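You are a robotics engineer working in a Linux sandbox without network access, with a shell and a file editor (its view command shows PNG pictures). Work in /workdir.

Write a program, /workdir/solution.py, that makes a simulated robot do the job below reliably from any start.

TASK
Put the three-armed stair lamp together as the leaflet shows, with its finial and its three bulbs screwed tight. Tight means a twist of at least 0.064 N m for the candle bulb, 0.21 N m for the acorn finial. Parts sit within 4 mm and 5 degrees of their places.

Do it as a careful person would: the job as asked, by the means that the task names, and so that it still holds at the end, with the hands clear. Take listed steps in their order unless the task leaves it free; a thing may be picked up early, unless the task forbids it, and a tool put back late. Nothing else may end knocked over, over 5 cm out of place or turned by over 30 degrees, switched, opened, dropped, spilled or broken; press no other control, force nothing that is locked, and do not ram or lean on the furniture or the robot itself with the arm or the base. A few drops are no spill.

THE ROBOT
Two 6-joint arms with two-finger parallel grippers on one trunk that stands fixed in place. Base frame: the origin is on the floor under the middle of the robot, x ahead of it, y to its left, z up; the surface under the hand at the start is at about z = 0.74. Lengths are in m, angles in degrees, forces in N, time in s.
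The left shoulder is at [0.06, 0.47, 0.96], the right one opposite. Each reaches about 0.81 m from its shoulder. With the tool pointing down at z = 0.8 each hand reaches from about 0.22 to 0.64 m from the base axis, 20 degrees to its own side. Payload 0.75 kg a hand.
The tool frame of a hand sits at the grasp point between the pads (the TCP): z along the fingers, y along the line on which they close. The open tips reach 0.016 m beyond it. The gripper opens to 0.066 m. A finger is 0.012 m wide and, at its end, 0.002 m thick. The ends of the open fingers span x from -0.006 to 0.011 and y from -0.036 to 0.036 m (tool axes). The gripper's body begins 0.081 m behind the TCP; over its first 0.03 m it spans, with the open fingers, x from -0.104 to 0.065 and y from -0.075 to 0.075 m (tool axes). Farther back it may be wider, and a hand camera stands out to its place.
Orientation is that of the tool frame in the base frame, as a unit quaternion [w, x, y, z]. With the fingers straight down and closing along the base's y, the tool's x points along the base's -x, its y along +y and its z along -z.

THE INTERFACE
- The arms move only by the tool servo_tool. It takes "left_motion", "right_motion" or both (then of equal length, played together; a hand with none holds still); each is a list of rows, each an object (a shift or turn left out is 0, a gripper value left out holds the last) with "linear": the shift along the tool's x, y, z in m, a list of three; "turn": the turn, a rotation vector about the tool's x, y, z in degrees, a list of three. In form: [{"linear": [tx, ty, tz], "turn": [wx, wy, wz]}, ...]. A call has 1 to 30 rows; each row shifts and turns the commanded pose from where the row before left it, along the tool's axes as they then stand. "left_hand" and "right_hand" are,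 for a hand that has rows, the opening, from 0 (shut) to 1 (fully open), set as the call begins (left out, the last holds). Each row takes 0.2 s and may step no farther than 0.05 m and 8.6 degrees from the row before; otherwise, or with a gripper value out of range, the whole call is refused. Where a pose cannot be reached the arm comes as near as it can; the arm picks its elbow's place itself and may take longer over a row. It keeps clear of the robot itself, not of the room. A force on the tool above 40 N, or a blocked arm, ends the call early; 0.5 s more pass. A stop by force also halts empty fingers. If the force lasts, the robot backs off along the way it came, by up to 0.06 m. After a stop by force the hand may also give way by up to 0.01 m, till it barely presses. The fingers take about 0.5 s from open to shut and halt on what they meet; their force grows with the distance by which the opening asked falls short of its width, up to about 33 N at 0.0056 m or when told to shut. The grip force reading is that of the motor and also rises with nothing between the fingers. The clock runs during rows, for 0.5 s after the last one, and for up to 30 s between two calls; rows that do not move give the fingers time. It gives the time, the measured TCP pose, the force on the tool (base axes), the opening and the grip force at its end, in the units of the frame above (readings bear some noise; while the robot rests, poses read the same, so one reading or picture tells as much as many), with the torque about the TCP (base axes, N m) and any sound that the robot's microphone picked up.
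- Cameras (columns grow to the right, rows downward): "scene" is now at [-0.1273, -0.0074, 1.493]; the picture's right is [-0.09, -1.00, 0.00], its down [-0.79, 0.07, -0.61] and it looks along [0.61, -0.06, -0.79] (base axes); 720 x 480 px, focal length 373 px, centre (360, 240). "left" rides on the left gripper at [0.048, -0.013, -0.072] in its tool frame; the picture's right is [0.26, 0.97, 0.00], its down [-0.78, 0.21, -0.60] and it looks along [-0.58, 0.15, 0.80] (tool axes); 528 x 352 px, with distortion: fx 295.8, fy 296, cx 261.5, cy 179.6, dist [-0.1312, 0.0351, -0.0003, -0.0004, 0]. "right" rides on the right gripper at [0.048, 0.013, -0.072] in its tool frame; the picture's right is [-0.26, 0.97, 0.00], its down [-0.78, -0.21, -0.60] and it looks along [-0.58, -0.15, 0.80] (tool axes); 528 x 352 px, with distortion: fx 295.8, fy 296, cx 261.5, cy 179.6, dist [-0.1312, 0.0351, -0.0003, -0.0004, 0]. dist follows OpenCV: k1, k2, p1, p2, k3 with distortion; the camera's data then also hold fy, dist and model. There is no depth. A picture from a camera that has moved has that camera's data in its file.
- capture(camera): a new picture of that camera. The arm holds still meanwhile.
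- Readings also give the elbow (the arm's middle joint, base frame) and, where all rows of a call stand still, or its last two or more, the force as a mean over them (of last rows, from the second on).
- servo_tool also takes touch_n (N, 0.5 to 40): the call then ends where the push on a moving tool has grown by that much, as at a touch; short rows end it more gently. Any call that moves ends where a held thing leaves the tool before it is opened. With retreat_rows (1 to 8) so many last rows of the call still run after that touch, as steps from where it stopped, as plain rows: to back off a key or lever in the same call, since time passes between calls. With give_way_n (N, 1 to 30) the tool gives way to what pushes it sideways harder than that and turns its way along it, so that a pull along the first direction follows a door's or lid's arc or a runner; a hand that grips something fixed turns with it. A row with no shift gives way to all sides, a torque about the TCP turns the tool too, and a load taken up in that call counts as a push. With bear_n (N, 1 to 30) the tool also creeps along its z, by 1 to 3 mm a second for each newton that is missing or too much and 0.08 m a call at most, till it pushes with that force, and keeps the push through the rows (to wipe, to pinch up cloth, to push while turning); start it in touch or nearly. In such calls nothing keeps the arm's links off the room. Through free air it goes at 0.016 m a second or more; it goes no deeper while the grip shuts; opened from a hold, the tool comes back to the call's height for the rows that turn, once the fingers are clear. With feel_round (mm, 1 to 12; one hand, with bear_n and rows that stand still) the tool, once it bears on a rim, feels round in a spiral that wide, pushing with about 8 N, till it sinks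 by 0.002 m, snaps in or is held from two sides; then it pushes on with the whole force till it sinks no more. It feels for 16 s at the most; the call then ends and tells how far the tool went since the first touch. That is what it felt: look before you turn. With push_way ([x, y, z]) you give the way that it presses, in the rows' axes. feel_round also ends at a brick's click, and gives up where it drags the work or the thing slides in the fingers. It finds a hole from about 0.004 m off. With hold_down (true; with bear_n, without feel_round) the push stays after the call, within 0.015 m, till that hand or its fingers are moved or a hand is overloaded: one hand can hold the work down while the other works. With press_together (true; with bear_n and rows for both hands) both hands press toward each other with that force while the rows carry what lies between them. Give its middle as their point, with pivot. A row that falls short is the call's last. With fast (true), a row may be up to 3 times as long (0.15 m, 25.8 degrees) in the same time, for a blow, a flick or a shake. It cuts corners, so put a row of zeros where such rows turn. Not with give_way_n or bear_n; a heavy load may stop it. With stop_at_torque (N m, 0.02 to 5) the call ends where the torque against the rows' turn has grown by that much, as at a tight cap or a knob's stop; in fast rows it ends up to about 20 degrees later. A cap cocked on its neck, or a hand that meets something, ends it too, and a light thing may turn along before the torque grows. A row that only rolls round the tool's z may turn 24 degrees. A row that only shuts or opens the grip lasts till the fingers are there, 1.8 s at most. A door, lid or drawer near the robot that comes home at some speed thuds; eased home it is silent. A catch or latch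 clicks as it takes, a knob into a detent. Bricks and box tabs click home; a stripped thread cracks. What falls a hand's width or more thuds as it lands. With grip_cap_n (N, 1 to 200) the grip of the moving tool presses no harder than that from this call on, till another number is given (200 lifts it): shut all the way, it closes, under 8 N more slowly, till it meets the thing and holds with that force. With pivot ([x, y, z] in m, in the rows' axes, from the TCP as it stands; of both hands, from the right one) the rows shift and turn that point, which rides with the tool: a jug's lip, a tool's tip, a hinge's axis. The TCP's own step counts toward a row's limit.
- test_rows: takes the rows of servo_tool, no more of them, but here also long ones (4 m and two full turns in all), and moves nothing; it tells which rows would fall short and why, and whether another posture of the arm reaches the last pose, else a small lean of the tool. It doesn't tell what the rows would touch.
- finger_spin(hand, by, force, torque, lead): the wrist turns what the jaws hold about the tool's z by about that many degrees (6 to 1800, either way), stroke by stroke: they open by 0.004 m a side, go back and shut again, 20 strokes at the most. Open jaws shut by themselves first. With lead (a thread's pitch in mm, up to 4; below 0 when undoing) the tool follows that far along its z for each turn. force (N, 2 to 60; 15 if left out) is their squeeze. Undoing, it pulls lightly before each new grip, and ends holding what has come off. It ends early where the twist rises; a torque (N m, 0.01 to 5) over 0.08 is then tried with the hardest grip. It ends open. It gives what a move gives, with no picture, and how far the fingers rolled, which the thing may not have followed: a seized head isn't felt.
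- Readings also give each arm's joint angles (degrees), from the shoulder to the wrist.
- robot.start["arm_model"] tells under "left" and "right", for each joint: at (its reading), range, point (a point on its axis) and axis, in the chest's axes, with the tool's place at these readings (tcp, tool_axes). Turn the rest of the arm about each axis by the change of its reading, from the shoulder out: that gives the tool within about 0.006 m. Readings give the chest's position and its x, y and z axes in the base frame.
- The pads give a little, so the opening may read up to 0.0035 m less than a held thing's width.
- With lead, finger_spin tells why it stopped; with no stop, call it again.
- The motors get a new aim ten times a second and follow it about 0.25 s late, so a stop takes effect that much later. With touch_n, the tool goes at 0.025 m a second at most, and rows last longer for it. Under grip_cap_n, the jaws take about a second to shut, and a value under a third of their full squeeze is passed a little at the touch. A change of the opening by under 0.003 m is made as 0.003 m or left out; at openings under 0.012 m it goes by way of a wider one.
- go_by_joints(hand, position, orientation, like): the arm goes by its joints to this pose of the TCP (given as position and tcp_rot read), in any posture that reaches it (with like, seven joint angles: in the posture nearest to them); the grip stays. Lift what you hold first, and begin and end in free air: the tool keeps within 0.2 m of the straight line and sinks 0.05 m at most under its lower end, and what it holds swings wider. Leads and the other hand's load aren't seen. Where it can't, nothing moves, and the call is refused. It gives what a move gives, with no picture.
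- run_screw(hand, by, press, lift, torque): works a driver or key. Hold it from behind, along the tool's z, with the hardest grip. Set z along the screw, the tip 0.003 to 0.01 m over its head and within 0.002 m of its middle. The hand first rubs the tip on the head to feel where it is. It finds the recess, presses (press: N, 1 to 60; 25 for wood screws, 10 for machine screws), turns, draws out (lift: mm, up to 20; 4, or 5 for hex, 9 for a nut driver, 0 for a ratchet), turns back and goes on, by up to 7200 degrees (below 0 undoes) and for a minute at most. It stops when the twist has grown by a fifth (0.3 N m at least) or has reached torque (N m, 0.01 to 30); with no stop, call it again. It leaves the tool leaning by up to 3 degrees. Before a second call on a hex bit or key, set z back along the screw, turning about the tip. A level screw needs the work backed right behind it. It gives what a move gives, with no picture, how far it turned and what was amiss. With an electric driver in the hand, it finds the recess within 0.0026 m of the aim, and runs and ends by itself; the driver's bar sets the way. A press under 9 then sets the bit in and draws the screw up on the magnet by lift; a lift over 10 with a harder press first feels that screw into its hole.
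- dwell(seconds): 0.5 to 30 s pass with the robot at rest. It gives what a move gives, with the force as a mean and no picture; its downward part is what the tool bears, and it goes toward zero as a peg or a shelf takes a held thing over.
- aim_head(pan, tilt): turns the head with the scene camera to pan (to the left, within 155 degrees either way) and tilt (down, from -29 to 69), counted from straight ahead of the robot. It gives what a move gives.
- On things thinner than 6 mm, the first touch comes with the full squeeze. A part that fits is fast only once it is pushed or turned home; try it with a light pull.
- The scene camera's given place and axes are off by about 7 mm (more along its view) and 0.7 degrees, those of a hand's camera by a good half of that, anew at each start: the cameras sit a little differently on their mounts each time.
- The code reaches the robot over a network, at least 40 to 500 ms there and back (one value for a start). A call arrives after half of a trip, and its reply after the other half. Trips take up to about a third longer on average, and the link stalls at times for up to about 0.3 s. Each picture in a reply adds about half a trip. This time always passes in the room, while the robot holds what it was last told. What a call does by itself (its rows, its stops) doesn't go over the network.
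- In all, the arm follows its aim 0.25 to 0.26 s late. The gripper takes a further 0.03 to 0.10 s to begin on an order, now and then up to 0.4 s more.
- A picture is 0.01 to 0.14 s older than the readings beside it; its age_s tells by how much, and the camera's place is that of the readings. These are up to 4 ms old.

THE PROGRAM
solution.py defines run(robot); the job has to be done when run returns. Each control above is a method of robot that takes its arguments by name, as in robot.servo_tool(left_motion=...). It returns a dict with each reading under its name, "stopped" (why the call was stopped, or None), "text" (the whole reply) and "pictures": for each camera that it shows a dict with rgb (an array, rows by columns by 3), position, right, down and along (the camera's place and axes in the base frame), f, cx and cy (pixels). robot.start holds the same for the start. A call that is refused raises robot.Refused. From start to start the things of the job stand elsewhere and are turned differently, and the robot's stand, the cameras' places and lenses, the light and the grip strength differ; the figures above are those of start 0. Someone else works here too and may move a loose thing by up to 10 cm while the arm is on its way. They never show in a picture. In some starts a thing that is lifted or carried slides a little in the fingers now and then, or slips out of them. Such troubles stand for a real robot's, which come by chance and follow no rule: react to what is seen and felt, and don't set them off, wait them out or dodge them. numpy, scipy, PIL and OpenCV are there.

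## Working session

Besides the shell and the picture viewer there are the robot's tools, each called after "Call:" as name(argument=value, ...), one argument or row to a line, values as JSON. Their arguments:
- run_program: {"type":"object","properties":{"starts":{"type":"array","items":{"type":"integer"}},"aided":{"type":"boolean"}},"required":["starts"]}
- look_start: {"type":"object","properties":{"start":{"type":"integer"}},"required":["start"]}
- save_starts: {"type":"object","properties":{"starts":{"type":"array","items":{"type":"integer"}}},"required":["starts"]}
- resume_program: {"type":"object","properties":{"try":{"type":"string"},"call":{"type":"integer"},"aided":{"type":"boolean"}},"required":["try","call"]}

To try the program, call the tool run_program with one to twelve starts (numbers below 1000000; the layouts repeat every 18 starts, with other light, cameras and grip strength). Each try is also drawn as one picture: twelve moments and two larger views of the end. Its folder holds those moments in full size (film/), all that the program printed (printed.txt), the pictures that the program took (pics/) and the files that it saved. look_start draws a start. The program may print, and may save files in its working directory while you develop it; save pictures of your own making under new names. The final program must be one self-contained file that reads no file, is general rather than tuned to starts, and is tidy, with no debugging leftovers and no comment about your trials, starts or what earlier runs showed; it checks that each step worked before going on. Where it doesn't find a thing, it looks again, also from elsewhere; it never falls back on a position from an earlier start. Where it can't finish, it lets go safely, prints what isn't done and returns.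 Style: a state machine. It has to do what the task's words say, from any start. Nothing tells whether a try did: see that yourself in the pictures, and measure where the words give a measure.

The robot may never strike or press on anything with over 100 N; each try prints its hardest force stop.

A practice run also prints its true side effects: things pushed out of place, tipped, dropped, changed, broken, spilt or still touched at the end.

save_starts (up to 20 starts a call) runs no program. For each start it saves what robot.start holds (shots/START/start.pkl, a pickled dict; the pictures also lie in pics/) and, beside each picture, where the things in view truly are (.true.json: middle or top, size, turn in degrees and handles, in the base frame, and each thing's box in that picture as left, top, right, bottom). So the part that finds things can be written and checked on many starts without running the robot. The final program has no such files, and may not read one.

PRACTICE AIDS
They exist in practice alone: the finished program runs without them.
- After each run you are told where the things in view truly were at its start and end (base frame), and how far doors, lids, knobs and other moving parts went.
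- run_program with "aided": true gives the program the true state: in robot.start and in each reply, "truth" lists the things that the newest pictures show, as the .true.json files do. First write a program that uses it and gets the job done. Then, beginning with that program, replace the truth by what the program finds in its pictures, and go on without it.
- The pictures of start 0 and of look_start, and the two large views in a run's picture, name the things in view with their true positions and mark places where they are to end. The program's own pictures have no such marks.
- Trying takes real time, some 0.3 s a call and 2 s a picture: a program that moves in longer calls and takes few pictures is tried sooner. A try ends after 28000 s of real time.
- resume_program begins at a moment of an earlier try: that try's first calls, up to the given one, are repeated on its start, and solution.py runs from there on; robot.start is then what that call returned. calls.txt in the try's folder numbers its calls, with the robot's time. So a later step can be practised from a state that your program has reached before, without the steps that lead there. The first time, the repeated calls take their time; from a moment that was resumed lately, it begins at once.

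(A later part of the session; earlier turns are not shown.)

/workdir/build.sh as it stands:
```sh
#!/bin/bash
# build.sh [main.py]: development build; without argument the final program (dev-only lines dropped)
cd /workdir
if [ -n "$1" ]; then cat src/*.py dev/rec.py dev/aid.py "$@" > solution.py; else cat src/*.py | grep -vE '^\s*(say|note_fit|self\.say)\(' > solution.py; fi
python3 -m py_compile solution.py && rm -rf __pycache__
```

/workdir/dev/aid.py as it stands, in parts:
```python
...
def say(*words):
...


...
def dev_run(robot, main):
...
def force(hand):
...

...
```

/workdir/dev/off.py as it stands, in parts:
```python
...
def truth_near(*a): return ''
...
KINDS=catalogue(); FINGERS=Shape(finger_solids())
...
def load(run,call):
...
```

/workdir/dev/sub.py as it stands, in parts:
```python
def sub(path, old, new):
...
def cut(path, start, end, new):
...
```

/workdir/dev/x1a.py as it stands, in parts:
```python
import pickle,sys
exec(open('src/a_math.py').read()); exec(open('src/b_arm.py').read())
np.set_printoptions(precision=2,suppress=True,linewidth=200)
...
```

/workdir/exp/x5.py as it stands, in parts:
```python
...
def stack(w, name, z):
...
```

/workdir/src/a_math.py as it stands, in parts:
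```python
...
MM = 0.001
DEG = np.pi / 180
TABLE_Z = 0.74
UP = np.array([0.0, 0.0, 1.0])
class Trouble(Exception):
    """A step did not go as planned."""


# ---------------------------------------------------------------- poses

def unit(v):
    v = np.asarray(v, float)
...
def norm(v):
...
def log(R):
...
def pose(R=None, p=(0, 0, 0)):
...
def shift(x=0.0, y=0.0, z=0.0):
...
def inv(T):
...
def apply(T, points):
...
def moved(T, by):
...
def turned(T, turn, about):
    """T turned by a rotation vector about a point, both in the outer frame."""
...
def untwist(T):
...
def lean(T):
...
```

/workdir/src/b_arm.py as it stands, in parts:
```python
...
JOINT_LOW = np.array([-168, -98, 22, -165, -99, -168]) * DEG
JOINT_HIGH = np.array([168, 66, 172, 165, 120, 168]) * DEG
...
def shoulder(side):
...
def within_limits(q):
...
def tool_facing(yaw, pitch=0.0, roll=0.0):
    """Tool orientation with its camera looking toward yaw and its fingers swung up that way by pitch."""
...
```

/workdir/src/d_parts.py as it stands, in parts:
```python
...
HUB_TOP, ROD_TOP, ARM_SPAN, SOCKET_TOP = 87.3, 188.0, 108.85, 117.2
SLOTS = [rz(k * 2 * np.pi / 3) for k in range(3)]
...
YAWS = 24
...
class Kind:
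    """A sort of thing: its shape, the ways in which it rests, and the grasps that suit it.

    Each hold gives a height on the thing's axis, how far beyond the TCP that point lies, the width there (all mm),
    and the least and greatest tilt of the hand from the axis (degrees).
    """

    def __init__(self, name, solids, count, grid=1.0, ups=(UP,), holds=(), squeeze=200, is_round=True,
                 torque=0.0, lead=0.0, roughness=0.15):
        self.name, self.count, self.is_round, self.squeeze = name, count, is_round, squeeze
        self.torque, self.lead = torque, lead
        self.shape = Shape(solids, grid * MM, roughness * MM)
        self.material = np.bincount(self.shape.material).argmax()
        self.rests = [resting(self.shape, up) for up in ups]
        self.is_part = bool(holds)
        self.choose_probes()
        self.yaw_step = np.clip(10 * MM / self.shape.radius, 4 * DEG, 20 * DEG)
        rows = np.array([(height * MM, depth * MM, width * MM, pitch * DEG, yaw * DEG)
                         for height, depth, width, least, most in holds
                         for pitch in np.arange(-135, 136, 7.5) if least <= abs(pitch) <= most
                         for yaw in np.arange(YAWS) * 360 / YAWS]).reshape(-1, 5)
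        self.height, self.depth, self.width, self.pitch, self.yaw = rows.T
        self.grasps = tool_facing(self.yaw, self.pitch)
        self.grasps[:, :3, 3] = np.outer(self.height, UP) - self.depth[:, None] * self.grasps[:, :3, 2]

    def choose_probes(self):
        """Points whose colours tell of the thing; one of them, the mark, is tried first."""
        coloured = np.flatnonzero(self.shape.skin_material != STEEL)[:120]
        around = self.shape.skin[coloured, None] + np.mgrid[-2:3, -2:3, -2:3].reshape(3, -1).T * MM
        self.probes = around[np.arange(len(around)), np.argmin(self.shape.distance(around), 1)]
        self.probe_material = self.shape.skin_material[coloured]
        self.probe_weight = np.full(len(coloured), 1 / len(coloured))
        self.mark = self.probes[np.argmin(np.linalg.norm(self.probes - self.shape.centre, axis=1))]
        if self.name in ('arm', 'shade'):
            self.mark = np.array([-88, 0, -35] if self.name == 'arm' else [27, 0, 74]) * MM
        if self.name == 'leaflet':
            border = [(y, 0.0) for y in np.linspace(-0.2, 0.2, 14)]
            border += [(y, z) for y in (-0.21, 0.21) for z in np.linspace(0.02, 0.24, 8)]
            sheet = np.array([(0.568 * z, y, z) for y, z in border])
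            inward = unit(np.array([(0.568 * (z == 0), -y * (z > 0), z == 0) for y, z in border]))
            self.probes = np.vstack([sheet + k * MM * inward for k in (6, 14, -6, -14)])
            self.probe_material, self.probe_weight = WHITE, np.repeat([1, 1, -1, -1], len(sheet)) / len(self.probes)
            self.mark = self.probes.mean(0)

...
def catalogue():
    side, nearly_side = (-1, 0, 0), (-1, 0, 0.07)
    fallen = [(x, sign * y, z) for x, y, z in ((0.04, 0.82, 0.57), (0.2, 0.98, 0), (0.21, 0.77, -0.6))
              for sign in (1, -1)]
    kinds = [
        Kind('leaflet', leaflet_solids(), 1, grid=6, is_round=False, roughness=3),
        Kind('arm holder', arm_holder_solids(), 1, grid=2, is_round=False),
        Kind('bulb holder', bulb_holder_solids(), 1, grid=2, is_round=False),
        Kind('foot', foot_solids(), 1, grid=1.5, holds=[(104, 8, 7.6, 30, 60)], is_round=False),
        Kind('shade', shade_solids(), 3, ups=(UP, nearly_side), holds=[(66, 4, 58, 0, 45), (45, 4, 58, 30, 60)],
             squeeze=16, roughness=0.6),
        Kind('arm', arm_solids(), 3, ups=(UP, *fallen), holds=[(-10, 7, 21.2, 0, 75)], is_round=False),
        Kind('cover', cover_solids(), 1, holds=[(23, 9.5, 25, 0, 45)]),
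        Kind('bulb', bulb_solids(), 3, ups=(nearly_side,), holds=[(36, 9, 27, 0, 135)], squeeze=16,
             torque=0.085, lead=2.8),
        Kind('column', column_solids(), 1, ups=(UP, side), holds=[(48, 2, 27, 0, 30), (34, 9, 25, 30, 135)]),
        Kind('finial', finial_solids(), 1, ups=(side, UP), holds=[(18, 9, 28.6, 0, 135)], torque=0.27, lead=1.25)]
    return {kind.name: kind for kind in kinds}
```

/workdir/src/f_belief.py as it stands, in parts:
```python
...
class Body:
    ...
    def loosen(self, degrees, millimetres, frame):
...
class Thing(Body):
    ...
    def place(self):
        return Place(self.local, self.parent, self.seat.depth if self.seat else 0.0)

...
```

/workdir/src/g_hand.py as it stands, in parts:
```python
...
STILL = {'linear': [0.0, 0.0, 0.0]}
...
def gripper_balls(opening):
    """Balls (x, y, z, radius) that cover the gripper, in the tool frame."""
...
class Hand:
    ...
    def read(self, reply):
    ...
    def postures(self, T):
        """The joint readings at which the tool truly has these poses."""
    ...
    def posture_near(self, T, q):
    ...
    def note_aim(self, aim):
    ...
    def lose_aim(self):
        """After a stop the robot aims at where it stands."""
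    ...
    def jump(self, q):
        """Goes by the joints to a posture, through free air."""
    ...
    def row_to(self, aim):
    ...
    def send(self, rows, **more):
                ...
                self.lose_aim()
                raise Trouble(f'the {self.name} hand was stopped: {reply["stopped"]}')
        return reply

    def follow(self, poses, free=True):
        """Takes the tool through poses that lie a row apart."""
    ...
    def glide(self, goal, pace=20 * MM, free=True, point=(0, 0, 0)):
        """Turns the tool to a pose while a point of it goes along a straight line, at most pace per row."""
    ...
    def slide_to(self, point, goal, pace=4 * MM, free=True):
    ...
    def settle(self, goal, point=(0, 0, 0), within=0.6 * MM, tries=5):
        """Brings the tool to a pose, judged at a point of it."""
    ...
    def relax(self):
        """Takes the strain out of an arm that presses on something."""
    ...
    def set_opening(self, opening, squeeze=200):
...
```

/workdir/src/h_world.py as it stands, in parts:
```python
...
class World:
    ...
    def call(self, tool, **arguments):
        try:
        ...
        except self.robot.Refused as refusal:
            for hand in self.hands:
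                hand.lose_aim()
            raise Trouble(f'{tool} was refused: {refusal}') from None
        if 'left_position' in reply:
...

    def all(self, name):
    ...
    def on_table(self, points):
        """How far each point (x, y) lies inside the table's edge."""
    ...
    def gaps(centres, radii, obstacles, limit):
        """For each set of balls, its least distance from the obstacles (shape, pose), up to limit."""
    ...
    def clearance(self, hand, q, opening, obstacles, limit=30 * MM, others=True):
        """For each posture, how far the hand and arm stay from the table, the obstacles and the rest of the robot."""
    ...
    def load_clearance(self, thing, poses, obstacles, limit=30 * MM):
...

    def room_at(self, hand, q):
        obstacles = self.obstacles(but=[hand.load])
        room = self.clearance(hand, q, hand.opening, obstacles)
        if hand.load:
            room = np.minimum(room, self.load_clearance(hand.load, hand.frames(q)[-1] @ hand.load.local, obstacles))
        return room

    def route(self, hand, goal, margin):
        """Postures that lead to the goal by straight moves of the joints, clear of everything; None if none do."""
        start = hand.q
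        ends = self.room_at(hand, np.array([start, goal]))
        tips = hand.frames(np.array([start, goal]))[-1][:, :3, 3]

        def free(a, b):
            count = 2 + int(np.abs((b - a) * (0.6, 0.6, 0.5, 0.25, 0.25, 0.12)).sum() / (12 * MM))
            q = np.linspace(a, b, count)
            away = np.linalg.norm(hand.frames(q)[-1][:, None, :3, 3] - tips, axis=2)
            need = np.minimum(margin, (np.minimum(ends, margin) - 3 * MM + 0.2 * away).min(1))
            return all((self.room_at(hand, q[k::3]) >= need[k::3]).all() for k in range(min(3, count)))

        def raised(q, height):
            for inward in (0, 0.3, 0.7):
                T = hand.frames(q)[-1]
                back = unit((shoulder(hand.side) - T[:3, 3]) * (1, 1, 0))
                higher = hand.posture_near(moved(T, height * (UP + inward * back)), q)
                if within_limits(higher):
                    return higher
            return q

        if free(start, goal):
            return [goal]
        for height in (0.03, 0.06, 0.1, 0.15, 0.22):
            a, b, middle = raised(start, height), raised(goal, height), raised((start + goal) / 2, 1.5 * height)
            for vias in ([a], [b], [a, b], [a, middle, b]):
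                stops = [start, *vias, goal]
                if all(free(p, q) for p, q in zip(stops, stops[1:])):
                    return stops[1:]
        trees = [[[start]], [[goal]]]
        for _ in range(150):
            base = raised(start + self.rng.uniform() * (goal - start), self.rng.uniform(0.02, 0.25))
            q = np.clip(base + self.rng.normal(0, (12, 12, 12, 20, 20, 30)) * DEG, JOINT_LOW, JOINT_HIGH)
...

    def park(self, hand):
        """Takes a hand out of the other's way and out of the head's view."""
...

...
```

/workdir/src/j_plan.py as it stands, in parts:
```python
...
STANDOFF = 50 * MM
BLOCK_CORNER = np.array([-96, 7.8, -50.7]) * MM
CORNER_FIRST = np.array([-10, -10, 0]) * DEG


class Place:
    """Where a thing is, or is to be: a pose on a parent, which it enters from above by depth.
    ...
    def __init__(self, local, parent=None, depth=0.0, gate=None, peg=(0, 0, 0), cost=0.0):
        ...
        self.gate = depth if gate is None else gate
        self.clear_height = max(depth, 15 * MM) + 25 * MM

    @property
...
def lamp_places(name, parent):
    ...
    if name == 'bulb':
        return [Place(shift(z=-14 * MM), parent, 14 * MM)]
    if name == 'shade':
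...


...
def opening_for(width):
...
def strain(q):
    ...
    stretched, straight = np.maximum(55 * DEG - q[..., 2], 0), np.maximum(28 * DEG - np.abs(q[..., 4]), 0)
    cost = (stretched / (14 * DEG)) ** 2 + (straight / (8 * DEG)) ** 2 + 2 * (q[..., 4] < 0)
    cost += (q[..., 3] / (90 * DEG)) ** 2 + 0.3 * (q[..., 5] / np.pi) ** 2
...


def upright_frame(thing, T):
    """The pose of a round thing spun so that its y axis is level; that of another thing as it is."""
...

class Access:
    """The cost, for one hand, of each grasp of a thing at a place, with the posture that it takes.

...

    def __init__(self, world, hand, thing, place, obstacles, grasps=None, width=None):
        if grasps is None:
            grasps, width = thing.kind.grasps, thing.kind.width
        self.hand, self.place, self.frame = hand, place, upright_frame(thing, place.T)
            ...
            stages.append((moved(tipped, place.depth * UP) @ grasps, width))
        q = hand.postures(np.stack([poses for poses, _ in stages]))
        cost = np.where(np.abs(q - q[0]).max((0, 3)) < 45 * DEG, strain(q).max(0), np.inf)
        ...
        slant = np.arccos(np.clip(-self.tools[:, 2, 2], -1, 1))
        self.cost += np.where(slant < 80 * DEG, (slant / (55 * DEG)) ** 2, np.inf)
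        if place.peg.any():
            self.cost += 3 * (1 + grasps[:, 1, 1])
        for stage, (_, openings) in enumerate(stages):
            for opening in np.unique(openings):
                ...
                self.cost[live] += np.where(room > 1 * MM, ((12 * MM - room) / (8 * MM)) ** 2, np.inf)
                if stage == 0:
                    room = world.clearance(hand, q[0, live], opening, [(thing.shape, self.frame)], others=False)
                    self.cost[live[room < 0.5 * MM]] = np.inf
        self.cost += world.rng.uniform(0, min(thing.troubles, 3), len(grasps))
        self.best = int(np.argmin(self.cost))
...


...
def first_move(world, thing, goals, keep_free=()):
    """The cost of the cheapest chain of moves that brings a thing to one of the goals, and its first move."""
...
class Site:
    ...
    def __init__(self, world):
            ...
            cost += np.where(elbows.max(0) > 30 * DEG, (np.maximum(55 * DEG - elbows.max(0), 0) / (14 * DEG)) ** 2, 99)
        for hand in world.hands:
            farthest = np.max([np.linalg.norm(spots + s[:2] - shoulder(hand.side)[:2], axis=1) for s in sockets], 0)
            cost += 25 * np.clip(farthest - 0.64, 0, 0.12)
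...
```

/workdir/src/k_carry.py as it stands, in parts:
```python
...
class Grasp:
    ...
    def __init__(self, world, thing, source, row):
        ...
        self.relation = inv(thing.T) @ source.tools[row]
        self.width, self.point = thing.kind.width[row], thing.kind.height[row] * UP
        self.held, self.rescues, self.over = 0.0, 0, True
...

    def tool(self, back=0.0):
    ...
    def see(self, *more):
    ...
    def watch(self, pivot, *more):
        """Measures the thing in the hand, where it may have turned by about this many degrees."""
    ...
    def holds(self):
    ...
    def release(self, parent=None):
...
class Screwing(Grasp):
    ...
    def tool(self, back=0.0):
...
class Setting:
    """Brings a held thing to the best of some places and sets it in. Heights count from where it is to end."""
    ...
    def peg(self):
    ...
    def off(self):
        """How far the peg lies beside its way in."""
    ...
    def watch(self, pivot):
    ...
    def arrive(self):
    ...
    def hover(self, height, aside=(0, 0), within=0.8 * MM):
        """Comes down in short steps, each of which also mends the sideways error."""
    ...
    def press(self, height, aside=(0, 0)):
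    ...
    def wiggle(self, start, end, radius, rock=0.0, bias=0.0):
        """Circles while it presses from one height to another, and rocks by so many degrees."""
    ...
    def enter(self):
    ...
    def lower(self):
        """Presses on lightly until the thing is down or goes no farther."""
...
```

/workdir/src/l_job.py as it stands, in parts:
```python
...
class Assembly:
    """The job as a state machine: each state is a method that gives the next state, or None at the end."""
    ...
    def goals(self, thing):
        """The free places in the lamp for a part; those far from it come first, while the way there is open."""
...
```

View /workdir/tmp/a.png

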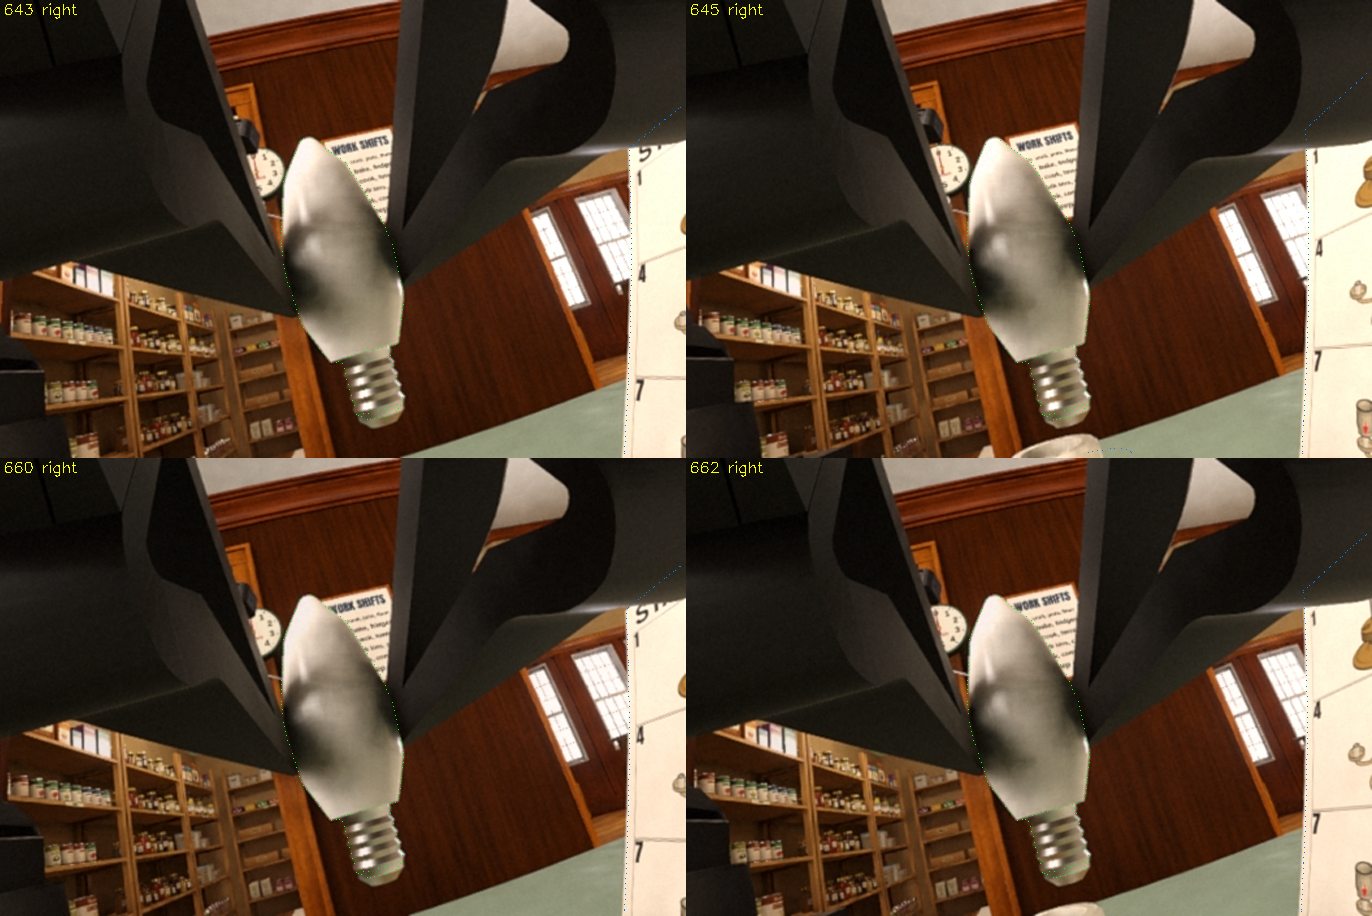

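```bash
cd /workdir
python3 - <<'E'
import pickle
L=pickle.load(open('/workdir/runs/016_start41/log.pkl','rb'))
r=L['calls'][621][2]; print([k for k in r if not k.startswith(('left','right'))]); print(r['fingers rolled'] if 'fingers rolled' in r else None, r['stopped'])
print(L['calls'][580][2]['stopped'])
t=[c[2]['truth'] for c in L['calls'] if c[0]=='capture' and 'truth' in c[2]]
print(t[-1][0])
E
cat dev/sub.py; sed -n 1,40p dev/mock.py; cat tmp/lay.py; sed -n 1,75p src/e_view.py
```

```text
['stopped', 'text', 'time', 'chest position', 'chest axes', 'head pan, tilt', 'fingers rolled', 'strokes', 'truth', 'pictures']
468.0 the twist at the wrist rose to the torque asked for
the grip shut on nothing
{'name': 'lamp foot', 'centre': [0.351, 0.071, 0.839], 'size': [0.14, 0.14, 0.188], 'yaw': -177.0, 'tilt': 5, 'foot_top_z': [0.738, 0.941]}
def sub(path, old, new):
    s=open('/workdir/'+path).read(); assert s.count(old)==1, (path, old, s.count(old)); open('/workdir/'+path,'w').write(s.replace(old,new))
def cut(path, start, end, new):
    s=open('/workdir/'+path).read(); assert s.count(start)==1, (path, start, s.count(start)); i=s.index(start); j=s.index(end,i+1) if end else len(s)
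    open('/workdir/'+path,'w').write(s[:i]+new+s[j:])
# kinematic stand-in: replays no pictures, only checks that the code runs
import pickle,sys,time,json
exec(open('/workdir/solution.py').read())
class Mock:
    class Refused(Exception): pass
    def __init__(s,n):
        s.start=pickle.load(open(f'/workdir/shots/{n}/start.pkl','rb')); s.last={k:v for k,v in s.start.items() if k!='pictures'}
        t=json.load(open(f'/workdir/shots/{n}/pics/000_scene.true.json')); s.truth=t['things'] if isinstance(t,dict) else t
        s.q={h:np.delete(s.start[h+'_joint angles'],2)*DEG for h in('left','right')}; s.side=dict(left=1,right=-1)
        s.aim={h:s.q[h]-SAG for h in s.q}; s.mount={h:inv(links(s.side[h],s.q[h])[-1])@from_picture(s.start['pictures'][h]) for h in s.q}
    def set(s,h,aim): s.aim[h]=aim; s.q[h]=np.clip(s.q[h],aim+SAG-FRICTION,aim+SAG+FRICTION)
    def reply(s):
        for h,q in s.q.items():
            T=links(s.side[h],q)[-1]; s.last.update({h+'_position':T[:3,3].round(4),h+'_tcp_rot':np.roll(Rotation.from_matrix(T[:3,:3]).as_quat(),1).round(3),h+'_joint angles':np.insert(q/DEG,2,0).round(1)})
        return dict(s.last)
    def go_by_joints(s,hand,position,orientation,like): s.set(hand,np.delete(like,2)*DEG); return s.reply()
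    def aim_head(s,**k): return s.reply()
    def dwell(s,**k): return s.reply()
    def finger_spin(s,**k): return dict(s.reply(),text="twist")
    def servo_tool(s,**k):
        for h in s.q:
            if h+'_hand' in k: s.last[h+'_grip_width']=k[h+'_hand']*.066 or (s.last[h+'_grip_width']-.023 if s.last[h+'_grip_width']<.0659 else .057)
            for r in k.get(h+'_motion',[]):
                if norm(r['linear'])>.05 or norm(r.get('turn',0))>8.6: raise s.Refused('row too long')
                T=links(s.side[h],s.aim[h])[-1]@pose(exp(np.array(r.get('turn',[0,0,0]))*DEG),r['linear']); Q=postures(s.side[h],T); s.set(h,Q[np.argmin(np.abs(Q-s.aim[h]).sum(1))])
        return s.reply()
    width=.025
    def capture(s,camera):
        p=dict(s.start['pictures'][camera])
        if camera!='scene':
            T=links(s.side[camera],s.q[camera])[-1]@s.mount[camera]; p.update(position=T[:3,3],right=T[:3,0],down=T[:3,1],along=T[:3,2],rgb=np.zeros_like(p['rgb'])+np.uint8([137,150,124]))
        return dict(pictures={camera:p},truth=s.truth)
World.measure=lambda *a:True
if __name__=='__main__':
    import os; os.chdir('/workdir/tmp'); t=time.time()
    if len(sys.argv)>2: import cProfile,pstats; cProfile.run('run(Mock(int(sys.argv[1])))','p.prof'); pstats.Stats('p.prof').sort_stats('cumtime').print_stats(25)
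    else: run(Mock(int(sys.argv[1])))
    for n in NOTES:
        if n[0]=='say': print(n[1],n[2])
    print(time.time()-t)
import json,sys
for n in map(int,sys.argv[1:]):
    t=json.load(open(f'shots/{n}/pics/000_scene.true.json')); t=t['things'] if isinstance(t,dict) else t
    print(n,'; '.join(f"{x['name'].split()[-1] if 'holder' not in x['name'] else x['name']}({x['centre'][0]*100:.0f},{x['centre'][1]*100:.0f}{'' if x['tilt']<10 else ',t%d'%x['tilt']})" for x in t))


# ---------------------------------------------------------------- pictures

# Colours against that of the table: material, share, then mean and spread of log(r/g), log(b/g) and log(g).
PALETTE = [(GREEN, 3.0, (0, 0, -0.1), (0.04, 0.06, 0.4)),
           (BRASS, 1.0, (0.42, -0.85, -0.3), (0.15, 0.35, 0.6)),
           (BRASS, 0.1, (0.15, -0.3, 0.4), (0.08, 0.2, 0.15)),
           (WOOD, 0.5, (0.42, -0.35, -0.2), (0.08, 0.12, 0.4)),
           (WHITE, 1.0, (0.12, 0.1, 0.25), (0.05, 0.08, 0.3)),
           (BROWN, 0.6, (0.78, -0.55, -1.5), (0.17, 0.4, 0.45)),
           (BLACK, 1.0, (0.1, 0.15, -1.3), (0.07, 0.1, 0.45))]


def table_colour(rgb):
    """Median colour of the green table top, or None where too little of it shows."""
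    v = cv2.blur(rgb, (5, 5))[::4, ::4].reshape(-1, 3) + 1.0
    a, b = np.log(v[:, 0] / v[:, 1]), np.log(v[:, 2] / v[:, 1])
    green = (v[:, 1] > 60) & (v[:, 1] < 235) & (a < 0.01) & (a > -0.4) & (b < 0.05) & (b > -0.4) & (a + b < -0.14)
    return np.median(v[green], 0) if green.mean() > 0.02 else None


def material_shares(colour):
    """For each pixel and material, how well the colour speaks for it, from 0 to 1."""
    r, g, b = cv2.split(colour + np.float32(0.03))
    features = np.log(r / g), np.log(b / g), np.log(g)
    share = np.zeros(g.shape + (7,), np.float32)
    for material, weight, mean, spread in PALETTE:
        miss = sum(((f - m) / s) ** 2 for f, m, s in zip(features, mean, spread))
        share[..., material] += weight / float(np.prod(spread)) * np.exp(-0.5 * miss)
    share /= share.sum(2, keepdims=True) + 1e-3
    share[..., STEEL] = 1 - share[..., GREEN] - 0.5 * share[..., BRASS]
    share[..., [BRASS, WOOD]] += 0.4 * share[..., [WOOD, BRASS]]
    share[..., BRASS] += 0.4 * share[..., BROWN]
    return share


class View:
    """One picture with its camera: lens, pose T in the base frame, and what each pixel is made of."""

    def __init__(self, picture, T, table):
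        self.rgb = np.ascontiguousarray(picture['rgb'])
        self.height, self.width = self.rgb.shape[:2]
        self.focal = np.array([picture['f'], picture.get('fy', picture['f'])])
        self.middle = np.array([picture['cx'], picture['cy']]) - 0.5
        self.dist = np.array(picture.get('dist', np.zeros(5)), float)
        self.T = T
        colour = cv2.GaussianBlur(self.rgb.astype(np.float32), (0, 0), 0.7) / np.float32(table)
        r, g, b = cv2.split(colour)
        self.signal = cv2.merge([(r + g + b) / 3, 2.0 * (r - g), 1.2 * (g - b)])
        self.share = material_shares(colour)
        self.robot_depth = np.full((self.height, self.width), 9, np.float32)

    def project(self, points):
        """Pixels of points given in the camera's frame."""
        xy = points[..., :2] / np.maximum(points[..., 2:], 0.005)
        k1, k2, p1, p2, _ = self.dist
        x, y = xy[..., 0], xy[..., 1]
        r2 = np.minimum(x * x + y * y, 2.5)
        bend = 1 + r2 * (k1 + k2 * r2)
        return self.middle + self.focal * np.stack([x * bend + 2 * p1 * x * y + p2 * (r2 + 2 * x * x),
                                                    y * bend + 2 * p2 * x * y + p1 * (r2 + 2 * y * y)], -1)

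    def pixels(self, points):
        return self.project(apply(inv(self.T), points))

    def rays(self, pixels):
        """Directions in the base frame through these pixels."""
        seen = (np.asarray(pixels, float) - self.middle) / self.focal
        xy = seen
        for _ in range(6):
            r2 = np.sum(xy * xy, -1, keepdims=True)
            xy = seen / (1 + r2 * (self.dist[0] + self.dist[1] * r2))
        return unit(np.concatenate([xy, np.ones_like(xy[..., :1])], -1) @ self.T[:3, :3].T)
```

```bash
cd /workdir && cat > tmp/ed.py <<'E'
exec(open('/workdir/dev/sub.py').read())
# ---- parts
sub('src/d_parts.py','''    and the least and greatest tilt of the hand from the axis (degrees).
    """
''','''    and the least and greatest tilt of the hand from the axis (degrees). An arm can also be held by its block.
    A screwed part needs a torque, and sinks by its thread, a lead for each turn.
    """
''')
sub('src/d_parts.py','''                 torque=0.0, lead=0.0, roughness=0.15):''','''                 torque=0.0, lead=0.0, thread=0.0, roughness=0.15):''')
sub('src/d_parts.py','''        self.torque, self.lead = torque, lead
''','''        self.torque, self.lead, self.thread = torque, lead, thread * MM
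''')
cut('src/d_parts.py','''        rows = np.array([(height * MM''','''    def choose_probes''','''        rows = [(0, 0, height, 0, 0, depth, width, pitch, yaw) for height, depth, width, least, most in holds
                for pitch in np.arange(-135, 136, 7.5) if least <= abs(pitch) <= most
                for yaw in np.arange(YAWS) * 360 / YAWS]
        if name == 'arm':
            rows += [(-88.1, 0, -34.5, 3.2, 0, 14, 15.6, pitch, 180) for pitch in (5, 10, 15, 20, 25)]
        rows = np.reshape(rows, (-1, 9)) * np.r_[[MM] * 7, DEG, DEG]
        self.points, self.width, self.pitch, self.yaw = rows[:, :3], *rows[:, 6:].T
        self.grasps = tool_facing(self.yaw, self.pitch)
        self.grasps[:, :3, 3] = self.points - np.einsum('nij,nj->ni', self.grasps[:, :3, :3], rows[:, 3:6])

''')
sub('src/d_parts.py','''torque=0.085, lead=2.8)''','''torque=0.085, lead=2.8, thread=2.8)''')
sub('src/d_parts.py','''holds=[(18, 9, 28.6, 0, 135)], torque=0.27, lead=1.25)]''','''holds=[(18, 9, 28.6, 0, 135)],
             torque=0.27, lead=1.25, thread=8.0)]''')
# ---- plan
sub('src/j_plan.py','''Place(shift(z=-14 * MM), parent, 14 * MM)''','''Place(shift(z=-7.7 * MM), parent, 7.7 * MM)''')
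sub('src/j_plan.py','''CORNER_FIRST = np.array([-10, -10, 0]) * DEG
''','''CORNER_FIRST = np.array([-9, -9, 0]) * DEG
HALF_IN = 12 * MM
''')
sub('src/j_plan.py','''(8 * DEG)) ** 2 + 2 * (q[..., 4] < 0)''','''(8 * DEG)) ** 2 + 4 * (q[..., 4] < 0)''')
sub('src/j_plan.py','''class Access:
''','''def on_block(grasps):
    """Whether these poses of the tool, in the frame of a lamp arm, hold it by its block."""
    return grasps[..., 0, 3] < -60 * MM


def blindness(hand, tools, point):
    """For each pose of the tool, a cost that grows as a point nears the border of the hand's pictures."""
    seen = apply(inv(tools @ hand.camera.local), point[None])[:, 0]
    outward = (np.abs(seen[:, :2]) / np.maximum(seen[:, 2:], 1 * MM) / (0.95, 0.62)).max(1)
    return 6 * np.clip((outward - 0.55) / 0.4, 0, 1.5) ** 2


class Access:
''')
cut('src/j_plan.py','''        if grasps is None:
''','''        q = hand.postures(np.stack(''','''        held = grasps is not None
        if not held:
            grasps, width = thing.kind.grasps, thing.kind.width
        self.hand, self.place, self.frame = hand, place, upright_frame(thing, place.T)
        self.tools, width = self.frame @ grasps, np.broadcast_to(width, len(grasps))
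        last, extra = self.tools.copy(), 0
        if place.depth:
            extra = blindness(hand, shift(z=place.gate + 8 * MM) @ self.tools, apply(place.T, place.mouth))
        if place.peg.any():
            extra += np.where(on_block(grasps), 0, 3 * (1 + grasps[:, 1, 1]) + 14 * place.in_lamp)
            last[on_block(grasps), 2, 3] += (HALF_IN + 3 * MM) * place.in_lamp
        stages = [(last, opening_for(width)), (shift(z=place.clear_height) @ self.tools, width),
                  (last @ shift(z=-STANDOFF), opening_for(width))]
        if place.peg.any():
            tipped = turned(self.frame, self.frame[:3, :3] @ CORNER_FIRST, apply(self.frame, place.peg))
            stages.append((moved(tipped, (place.depth - 2 * MM) * UP) @ grasps, width))
''')
sub('src/j_plan.py','''        self.cost += np.where(slant < 80 * DEG, (slant / (55 * DEG)) ** 2, np.inf)
        if place.peg.any():
            self.cost += 3 * (1 + grasps[:, 1, 1])
''','''        self.cost += np.where(slant < 80 * DEG, (slant / (55 * DEG)) ** 2 + extra, np.inf)
''')
sub('src/j_plan.py','''                if stage == 0:
                    room = world.clearance(hand, q[0, live], opening, [(thing.shape, self.frame)], others=False)
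                    self.cost[live[room < 0.5 * MM]] = np.inf
''','''                if stage == 0 and not held:
                    frames = last[live] @ inv(grasps[live])
                    balls = np.c_[gripper_balls(opening)]
                    room = world.gaps(apply(grasps[live], balls[:, :3]), balls[:, 3], [(thing.shape, np.eye(4))], 5 * MM)
                    self.cost[live[room < 2 * MM]] = np.inf
''')
sub('src/j_plan.py','''                    frames = last[live] @ inv(grasps[live])
                    balls = np.c_[gripper_balls(opening)]
''','''                    balls = gripper_balls(opening)
''')
sub('src/j_plan.py','''        self.clear_height = max(depth, 15 * MM) + 25 * MM
''','''        self.mouth = self.peg + self.gate * UP
        self.clear_height = max(depth, 15 * MM) + 25 * MM
''')
sub('src/k_carry.py','''thing.kind.width[row], thing.kind.height[row] * UP''','''thing.kind.width[row], thing.kind.points[row]''')
# ---- routes
cut('src/h_world.py','''    def room_at(self''','''    def park(self''','''    def room_at(self, hand, q):
        """How far the hand and its load stay from all else; a load also keeps in from the table's edge."""
        obstacles = self.obstacles(but=[hand.load])
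        room = self.clearance(hand, q, hand.opening, obstacles)
        if hand.load:
            poses = hand.frames(q)[-1] @ hand.load.local
            inside = self.on_table(apply(poses, hand.load.shape.centre[None])[:, 0, :2])
            room = np.min([room, self.load_clearance(hand.load, poses, obstacles), 0.3 * inside], 0)
        return room

    def route(self, hand, goal, margin):
        """Postures that lead to the goal by straight moves of the joints, clear of everything and as low as may be."""
        def between(a, b):
            return np.linspace(a, b, 2 + int(np.abs((b - a) * (0.6, 0.6, 0.5, 0.25, 0.25, 0.12)).sum() / (12 * MM)))

        def free(a, b):
            q = between(a, b)
            tips = hand.frames(q)[-1][:, :3, 3]
            away = np.linalg.norm(tips[:, None] - tips[[0, -1]], axis=2)
            need = np.minimum(margin, (self.room_at(hand, q[[0, -1]]) - 3 * MM + 0.2 * away).min(1))
            return all((self.room_at(hand, q[k::3]) >= need[k::3]).all() for k in range(min(3, len(q))))

        def raised(q, height):
            for inward in (0, 0.3, 0.7):
                T = hand.frames(q)[-1]
                back = unit((shoulder(hand.side) - T[:3, 3]) * (1, 1, 0))
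                higher = hand.posture_near(moved(T, height * (UP + inward * back)), q)
                if within_limits(higher):
                    return higher
            return q

        def exits(q):
            """The posture itself and those straight above it that can be reached from it, by height."""
            found, least = {0: q}, min(self.room_at(hand, q[None])[0], margin) - 3 * MM
            for height in (0.03, 0.06, 0.1, 0.15, 0.22):
                room = self.room_at(hand, between(q, raised(q, height)))
                if room.min() >= least and room[-1] > margin / 2:
                    found[height] = raised(q, height)
            return found

        if free(hand.q, goal):
            return [goal]
        ups, downs = exits(hand.q), exits(goal)
        for up, down in sorted(((up, down) for up in ups for down in downs), key=lambda pair: sum(pair) + max(pair)):
            a, b = ups[up], downs[down]
            for vias in ([], [raised((a + b) / 2, 0.06)]):
                stops = [a, *vias, b]
                if self.room_at(hand, stops[1][None])[0] > margin * bool(vias) - (not vias):
                    if all(free(p, q) for p, q in zip(stops, stops[1:])):
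                        return stops[not up:] + [goal] * bool(down)
        trees = [[[hand.q] * bool(up) + [a] for up, a in ups.items()],
                 [[goal] * bool(down) + [b] for down, b in downs.items()]]
        for _ in range(150):
            base = raised(hand.q + self.rng.uniform() * (goal - hand.q), self.rng.uniform(0.02, 0.25))
            q = np.clip(base + self.rng.normal(0, (12, 8, 8, 12, 12, 30)) * DEG, JOINT_LOW, JOINT_HIGH)
            if self.room_at(hand, q[None])[0] < margin:
                continue
            joined = []
            for tree in trees:
                nearest = sorted(tree, key=lambda branch: norm(branch[-1] - q))[:2]
                joined.append(next((branch + [q] for branch in nearest if free(branch[-1], q)), None))
                tree += [joined[-1]] if joined[-1] else []
            if all(joined):
                return joined[0][1:] + joined[1][-2::-1]
        return None

    def travel(self, hand, goal):
        """Takes a hand through free air to a posture."""
        stops = self.route(hand, goal, 22 * MM) or self.route(hand, goal, 10 * MM)
        if stops is None:
            raise Trouble(f'no free way for the {hand.name} hand')
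        for before, stop in zip([hand.q] + stops, stops):
            legs = int(np.ceil(np.abs((stop - before) * (1, 1, 1, 0.5, 0.7, 0.3)).max() / (40 * DEG)))
            for leg in range(1, legs + 1):
                q = before + (stop - before) * leg / legs
                if leg == legs or abs(q[4]) > 8 * DEG:
                    hand.jump(q)

''')
sub('src/h_world.py','''            for vias in ([], [raised((a + b) / 2, 0.06)]):
                stops = [a, *vias, b]
                if self.room_at(hand, stops[1][None])[0] > margin * bool(vias) - (not vias):
                    if all(free(p, q) for p, q in zip(stops, stops[1:])):
                        return stops[not up:] + [goal] * bool(down)
''','''            over = raised((a + b) / 2, 0.06)
            for stops in [[a, b]] + [[a, over, b]] * bool(self.room_at(hand, over[None])[0] > margin):
                if all(free(p, q) for p, q in zip(stops, stops[1:])):
                    return stops[not up:] + [goal] * bool(down)
''')
sub('src/h_world.py','''            for hand in self.hands:
                hand.lose_aim()
            raise Trouble(f'{tool} was refused''','''            raise Refusal(f'{tool} was refused''')
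sub('src/a_math.py','''    """A step did not go as planned."""
''','''    """A step did not go as planned."""


class Refusal(Trouble):
    """The robot would not do as asked; nothing has moved."""
''')
cut('src/g_hand.py','''        reply = self.call('go_by_joints\'''','''        if reply['stopped'] or np.abs''','''        try:
            reply = self.call('go_by_joints', hand=self.name, position=T[:3, 3].tolist(),
                              orientation=np.roll(Rotation.from_matrix(T[:3, :3]).as_quat(), 1).tolist(),
                              like=np.insert(aim / DEG, 2, 0).tolist())
            self.note_aim(aim)
        except Refusal:
            count = 2 + int(np.abs(aim - self.aim).sum() / (4 * DEG))
            reply = self.send([self.row_to(step) for step in np.linspace(self.aim, aim, count)[1:]] + [STILL])
''')
cut('src/g_hand.py','''        for first in range(0, len(rows), 30):''','''        return reply''','''        for first in range(0, len(rows), 30):
            try:
                reply = self.call('servo_tool', **{self.name + '_motion': rows[first:first + 30]}, **more)
                if reply['stopped']:
                    raise Trouble(f'the {self.name} hand was stopped: {reply["stopped"]}')
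            except Trouble:
                self.lose_aim()
                raise
''')
E
python3 tmp/ed.py && cat >> dev/off.py <<'E'

NAMES = {'lamp foot': 'foot', 'lamp arm': 'arm', 'fluted shade': 'shade', 'hub cover': 'cover', 'turned column': 'column',
         'candle bulb': 'bulb', 'acorn finial': 'finial', 'bulb holder': 'bulb holder', 'arm holder': 'arm holder',
         'leaflet': 'leaflet'}
E
cat > tmp/r2.py <<'E'
exec(open('/workdir/dev/off.py').read())
job=load('016_start39',170); w=job.world
for t in w.things: t.kind=KINDS[t.kind.name]
for t in w.all('arm'):
    if t.seat: t.seat.mouth=t.seat.peg
    a=Access(w,w.hands[0],t,t.place,w.obstacles(but=[t])); print(t.T[:3,3],a.cost[-5:])
t=w.things[9]
for p in job.goals(t):
    for h in w.hands:
        a=Access(w,h,t,p,w.obstacles(but=[t])); print(p.T[:3,3],h.name,a.cost[-5:],a.q[-3]/DEG)
t0=time.time();c,m=first_move(w,t,job.goals(t)); print(c,m.grasp,len(t.kind.grasps),m.target.place.T[:3,3],time.time()-t0)
E
python3 tmp/r2.py
```

```text
[0.53 0.31 0.82] [14.21 14.3  14.36 14.43 14.51]
[0.54 0.51 0.78] [inf inf inf inf inf]
[0.53 0.23 0.82] [14.13 14.22 14.33 14.4  14.49]
[0.43 0.08 0.86] left [ inf  inf  inf 2.09 1.32] [  51.77   43.38   64.8    13.1    73.01 -103.68]
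[0.43 0.08 0.86] right [inf inf inf inf inf] [56.69   nan   nan   nan   nan   nan]
[0.24 0.07 0.86] left [ inf  inf  inf 2.01 1.26] [ 63.98  30.37  88.61 -13.16  47.33  39.18]
[0.24 0.07 0.86] right [ inf  inf  inf 3.46 3.06] [ 67.37  52.38  47.45 -14.83  83.79 101.13]
[ 0.34 -0.09  0.86] left [inf inf inf inf inf] [ 63.25  61.78  29.44  -9.23 100.47 151.39]
[ 0.34 -0.09  0.86] right [ inf  inf  inf 1.99 1.23] [ 55.83  36.98  76.43  10.54  55.97 -37.89]
10.781755685433225 228 509 [0.53 0.23 0.82] 2.0975852012634277
```

```bash
cd /workdir && cat > tmp/ed.py <<'E'
exec(open('/workdir/dev/sub.py').read())
sub('src/f_belief.py','''self.seat.depth if self.seat else 0.0)''','''self.seat.depth if self.seat else 0.0, gate=0.0)''')
sub('src/j_plan.py','''        if place.depth:
            extra = blind''','''        if place.gate:
            extra = blind''')
sub('src/j_plan.py','''        for hand in world.hands:
            farthest =''','''        arms = np.mean([arm.middle for arm in world.all('arm')], 0)
        hand = min(world.hands, key=lambda hand: norm(arms - shoulder(hand.side)))
        for T in SLOTS:
            by_block = upright @ T @ shift(ARM_SPAN * MM, 0, SOCKET_TOP * MM + 0.04) @ world.kinds['arm'].grasps[-2]
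            tools = np.array([moved(by_block, (*spot, TABLE_Z)) for spot in spots])
            elbows = np.nan_to_num(hand.postures(tools)[:, 0, 2])
            cost += np.where(elbows > 28 * DEG, (np.maximum(50 * DEG - elbows, 0) / (10 * DEG)) ** 2, 20)
        for hand in world.hands:
            farthest =''')
E
python3 tmp/ed.py; cat > exp/x6.py <<'E'


Assembly.MOST_SETBACKS = 4


def corner(self, tx, ty):
    depth, sx = self.place.depth, (1 if ty < 0 else -1)
    self.place.peg = BLOCK_CORNER.copy()
    if sx < 0:
        self.place.peg[0] = -80.3 * MM
    inside = np.array([3.0 * sx, -3.0]) * MM
    self.tilt = np.array([tx, ty, 0]) * DEG
    self.hover(depth + 3 * MM, inside, 1.5 * MM)
    self.press(depth - 4.5 * MM, inside)
    self.press(depth - 5 * MM, -0.8 * inside)
    self.watch(1)
    now = self.tilt[:2] / DEG
    keys = np.array([(-5, -2.4 * sx, 2.4, *now), (-7, -1.5 * sx, 1.5, *(0.25 * now)), (-10, 0, 0, 0, 0)])
    poses = []
    for row in np.vstack([np.linspace(keys[0], keys[1], 7)[1:], np.linspace(keys[1], keys[2], 5)[1:]]):
        self.tilt = np.r_[row[3:], 0] * DEG
        poses.append(self.tool(depth + row[0] * MM, row[1:3] * MM))
    self.hand.follow(poses, False)
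    self.watch(1)


def straight(self):
    self.tilt = np.zeros(3)
    self.hover(self.place.depth + 2 * MM)
    self.press(self.place.depth - 4 * MM)
    self.watch(1)
    if self.height > self.place.depth - 3 * MM:
        self.wiggle(self.place.depth - 3 * MM, self.place.depth - 6 * MM, 2 * MM, 3)
        self.watch(1)


def feel(self):
    self.tilt = np.zeros(3)
    self.hover(self.place.depth + 2 * MM)
    way = (self.hand.T[:3, :3].T @ -UP).tolist()
    r = self.world.call('servo_tool', **{self.hand.name + '_motion': [STILL] * 3}, bear_n=8, feel_round=4, push_way=way)
    say('FEEL', r['stopped'], [l for l in r['text'].split('\n') if not l.startswith(('left_', 'right_', 'chest', 'head'))])
    self.hand.slack, self.hand.aim = np.zeros(6), self.hand.q - self.hand.sag
    self.watch(1)


def trials(self):
    s = self.setting = Setting(self.grasp, self.targets)
    if not (s.place.in_lamp and on_block(inv(s.thing.local))):
        s.arrive(); s.enter(); s.lower()
        return self.let_go
    s.arrive()
    first = not any(t.in_lamp for t in self.parts)
    ways = [('c99', lambda: corner(s, -9, -9)), ('str', lambda: straight(s)), ('c64', lambda: corner(s, -6, -4)), ('feel', lambda: feel(s)),
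            ('out', lambda: corner(s, -6, 5)), ('c77', lambda: corner(s, -7, -7))] + [('c77', lambda: corner(s, -7, -7))] * 3
    for k, (name, way) in enumerate(ways):
        try:
            way()
        except Trouble as t:
            say('TR', t)
            if not self.grasp.holds(): raise
        ok = s.height < s.place.depth - 4 * MM
        say('TRIAL', name, ok, s.height / MM, 'in hand', untwist(self.grasp.relation @ s.thing.local) / ([DEG] * 3 + [MM] * 3))
        if ok and k >= 5:
            break
        s.hand.relax()
        s.tilt = np.zeros(3)
        s.hand.glide(s.tool(s.place.depth + 12 * MM), 4 * MM, free=False)
        s.hand.jump(s.hand.posture_near(s.tool(s.place.depth + 16 * MM), s.hand.q))
        s.place.peg = BLOCK_CORNER.copy()
        s.watch(1)
    s.press(HALF_IN - 3 * MM)
    s.watch(1)
    s.wiggle(s.height - 2 * MM, HALF_IN - 4 * MM, 1 * MM, 1.5)
    s.watch(1)
    self.grasp.release(s.place.parent)
    g, hand, thing = self.grasp, s.hand, s.thing
    if thing.seat:
        hand.set_opening(0, 5)
        tip = np.array([7, 0, 16]) * MM
        R = (thing.seat.T @ g.relation)[:3, :3]
        top = lambda h: apply(thing.seat.T, (-89 * MM, 0, -29.9 * MM + h))
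        h = (inv(thing.seat.T) @ thing.T @ shift(*BLOCK_CORNER))[2, 3] - BLOCK_CORNER[2]
        hand.settle(pose(R, top(h + 6 * MM)) @ shift(*-tip), tip, 1.5 * MM, 3)
        for goal in (h - 6 * MM, -4 * MM, -10 * MM):
            hand.slide_to(tip, top(goal), 2.5 * MM, False)
            say('PUSH', goal / MM, (apply(hand.T, tip) - top(0)) / MM, force(hand), hand.effort)
        hand.slide_to(tip, top(25 * MM), 8 * MM, False)
        hand.set_opening(40 * MM)
        thing.loosen(2, (1, 1, 6), thing.level_frame)
        g.see()
        say('PUSHED', (inv(thing.seat.T) @ thing.T)[:3, 3] / MM, lean(thing.T) / DEG, truth_near(thing))
    if sum(t.in_lamp for t in self.parts) >= 2:
        return None
    return self.choose_job


Assembly.set_down = trials


def main(robot):
    job = Assembly(robot)
    job.run(job.get_ready)


def run(robot):
    dev_run(robot, main)
E
./build.sh exp/x6.py
```

```text
(no output)
```

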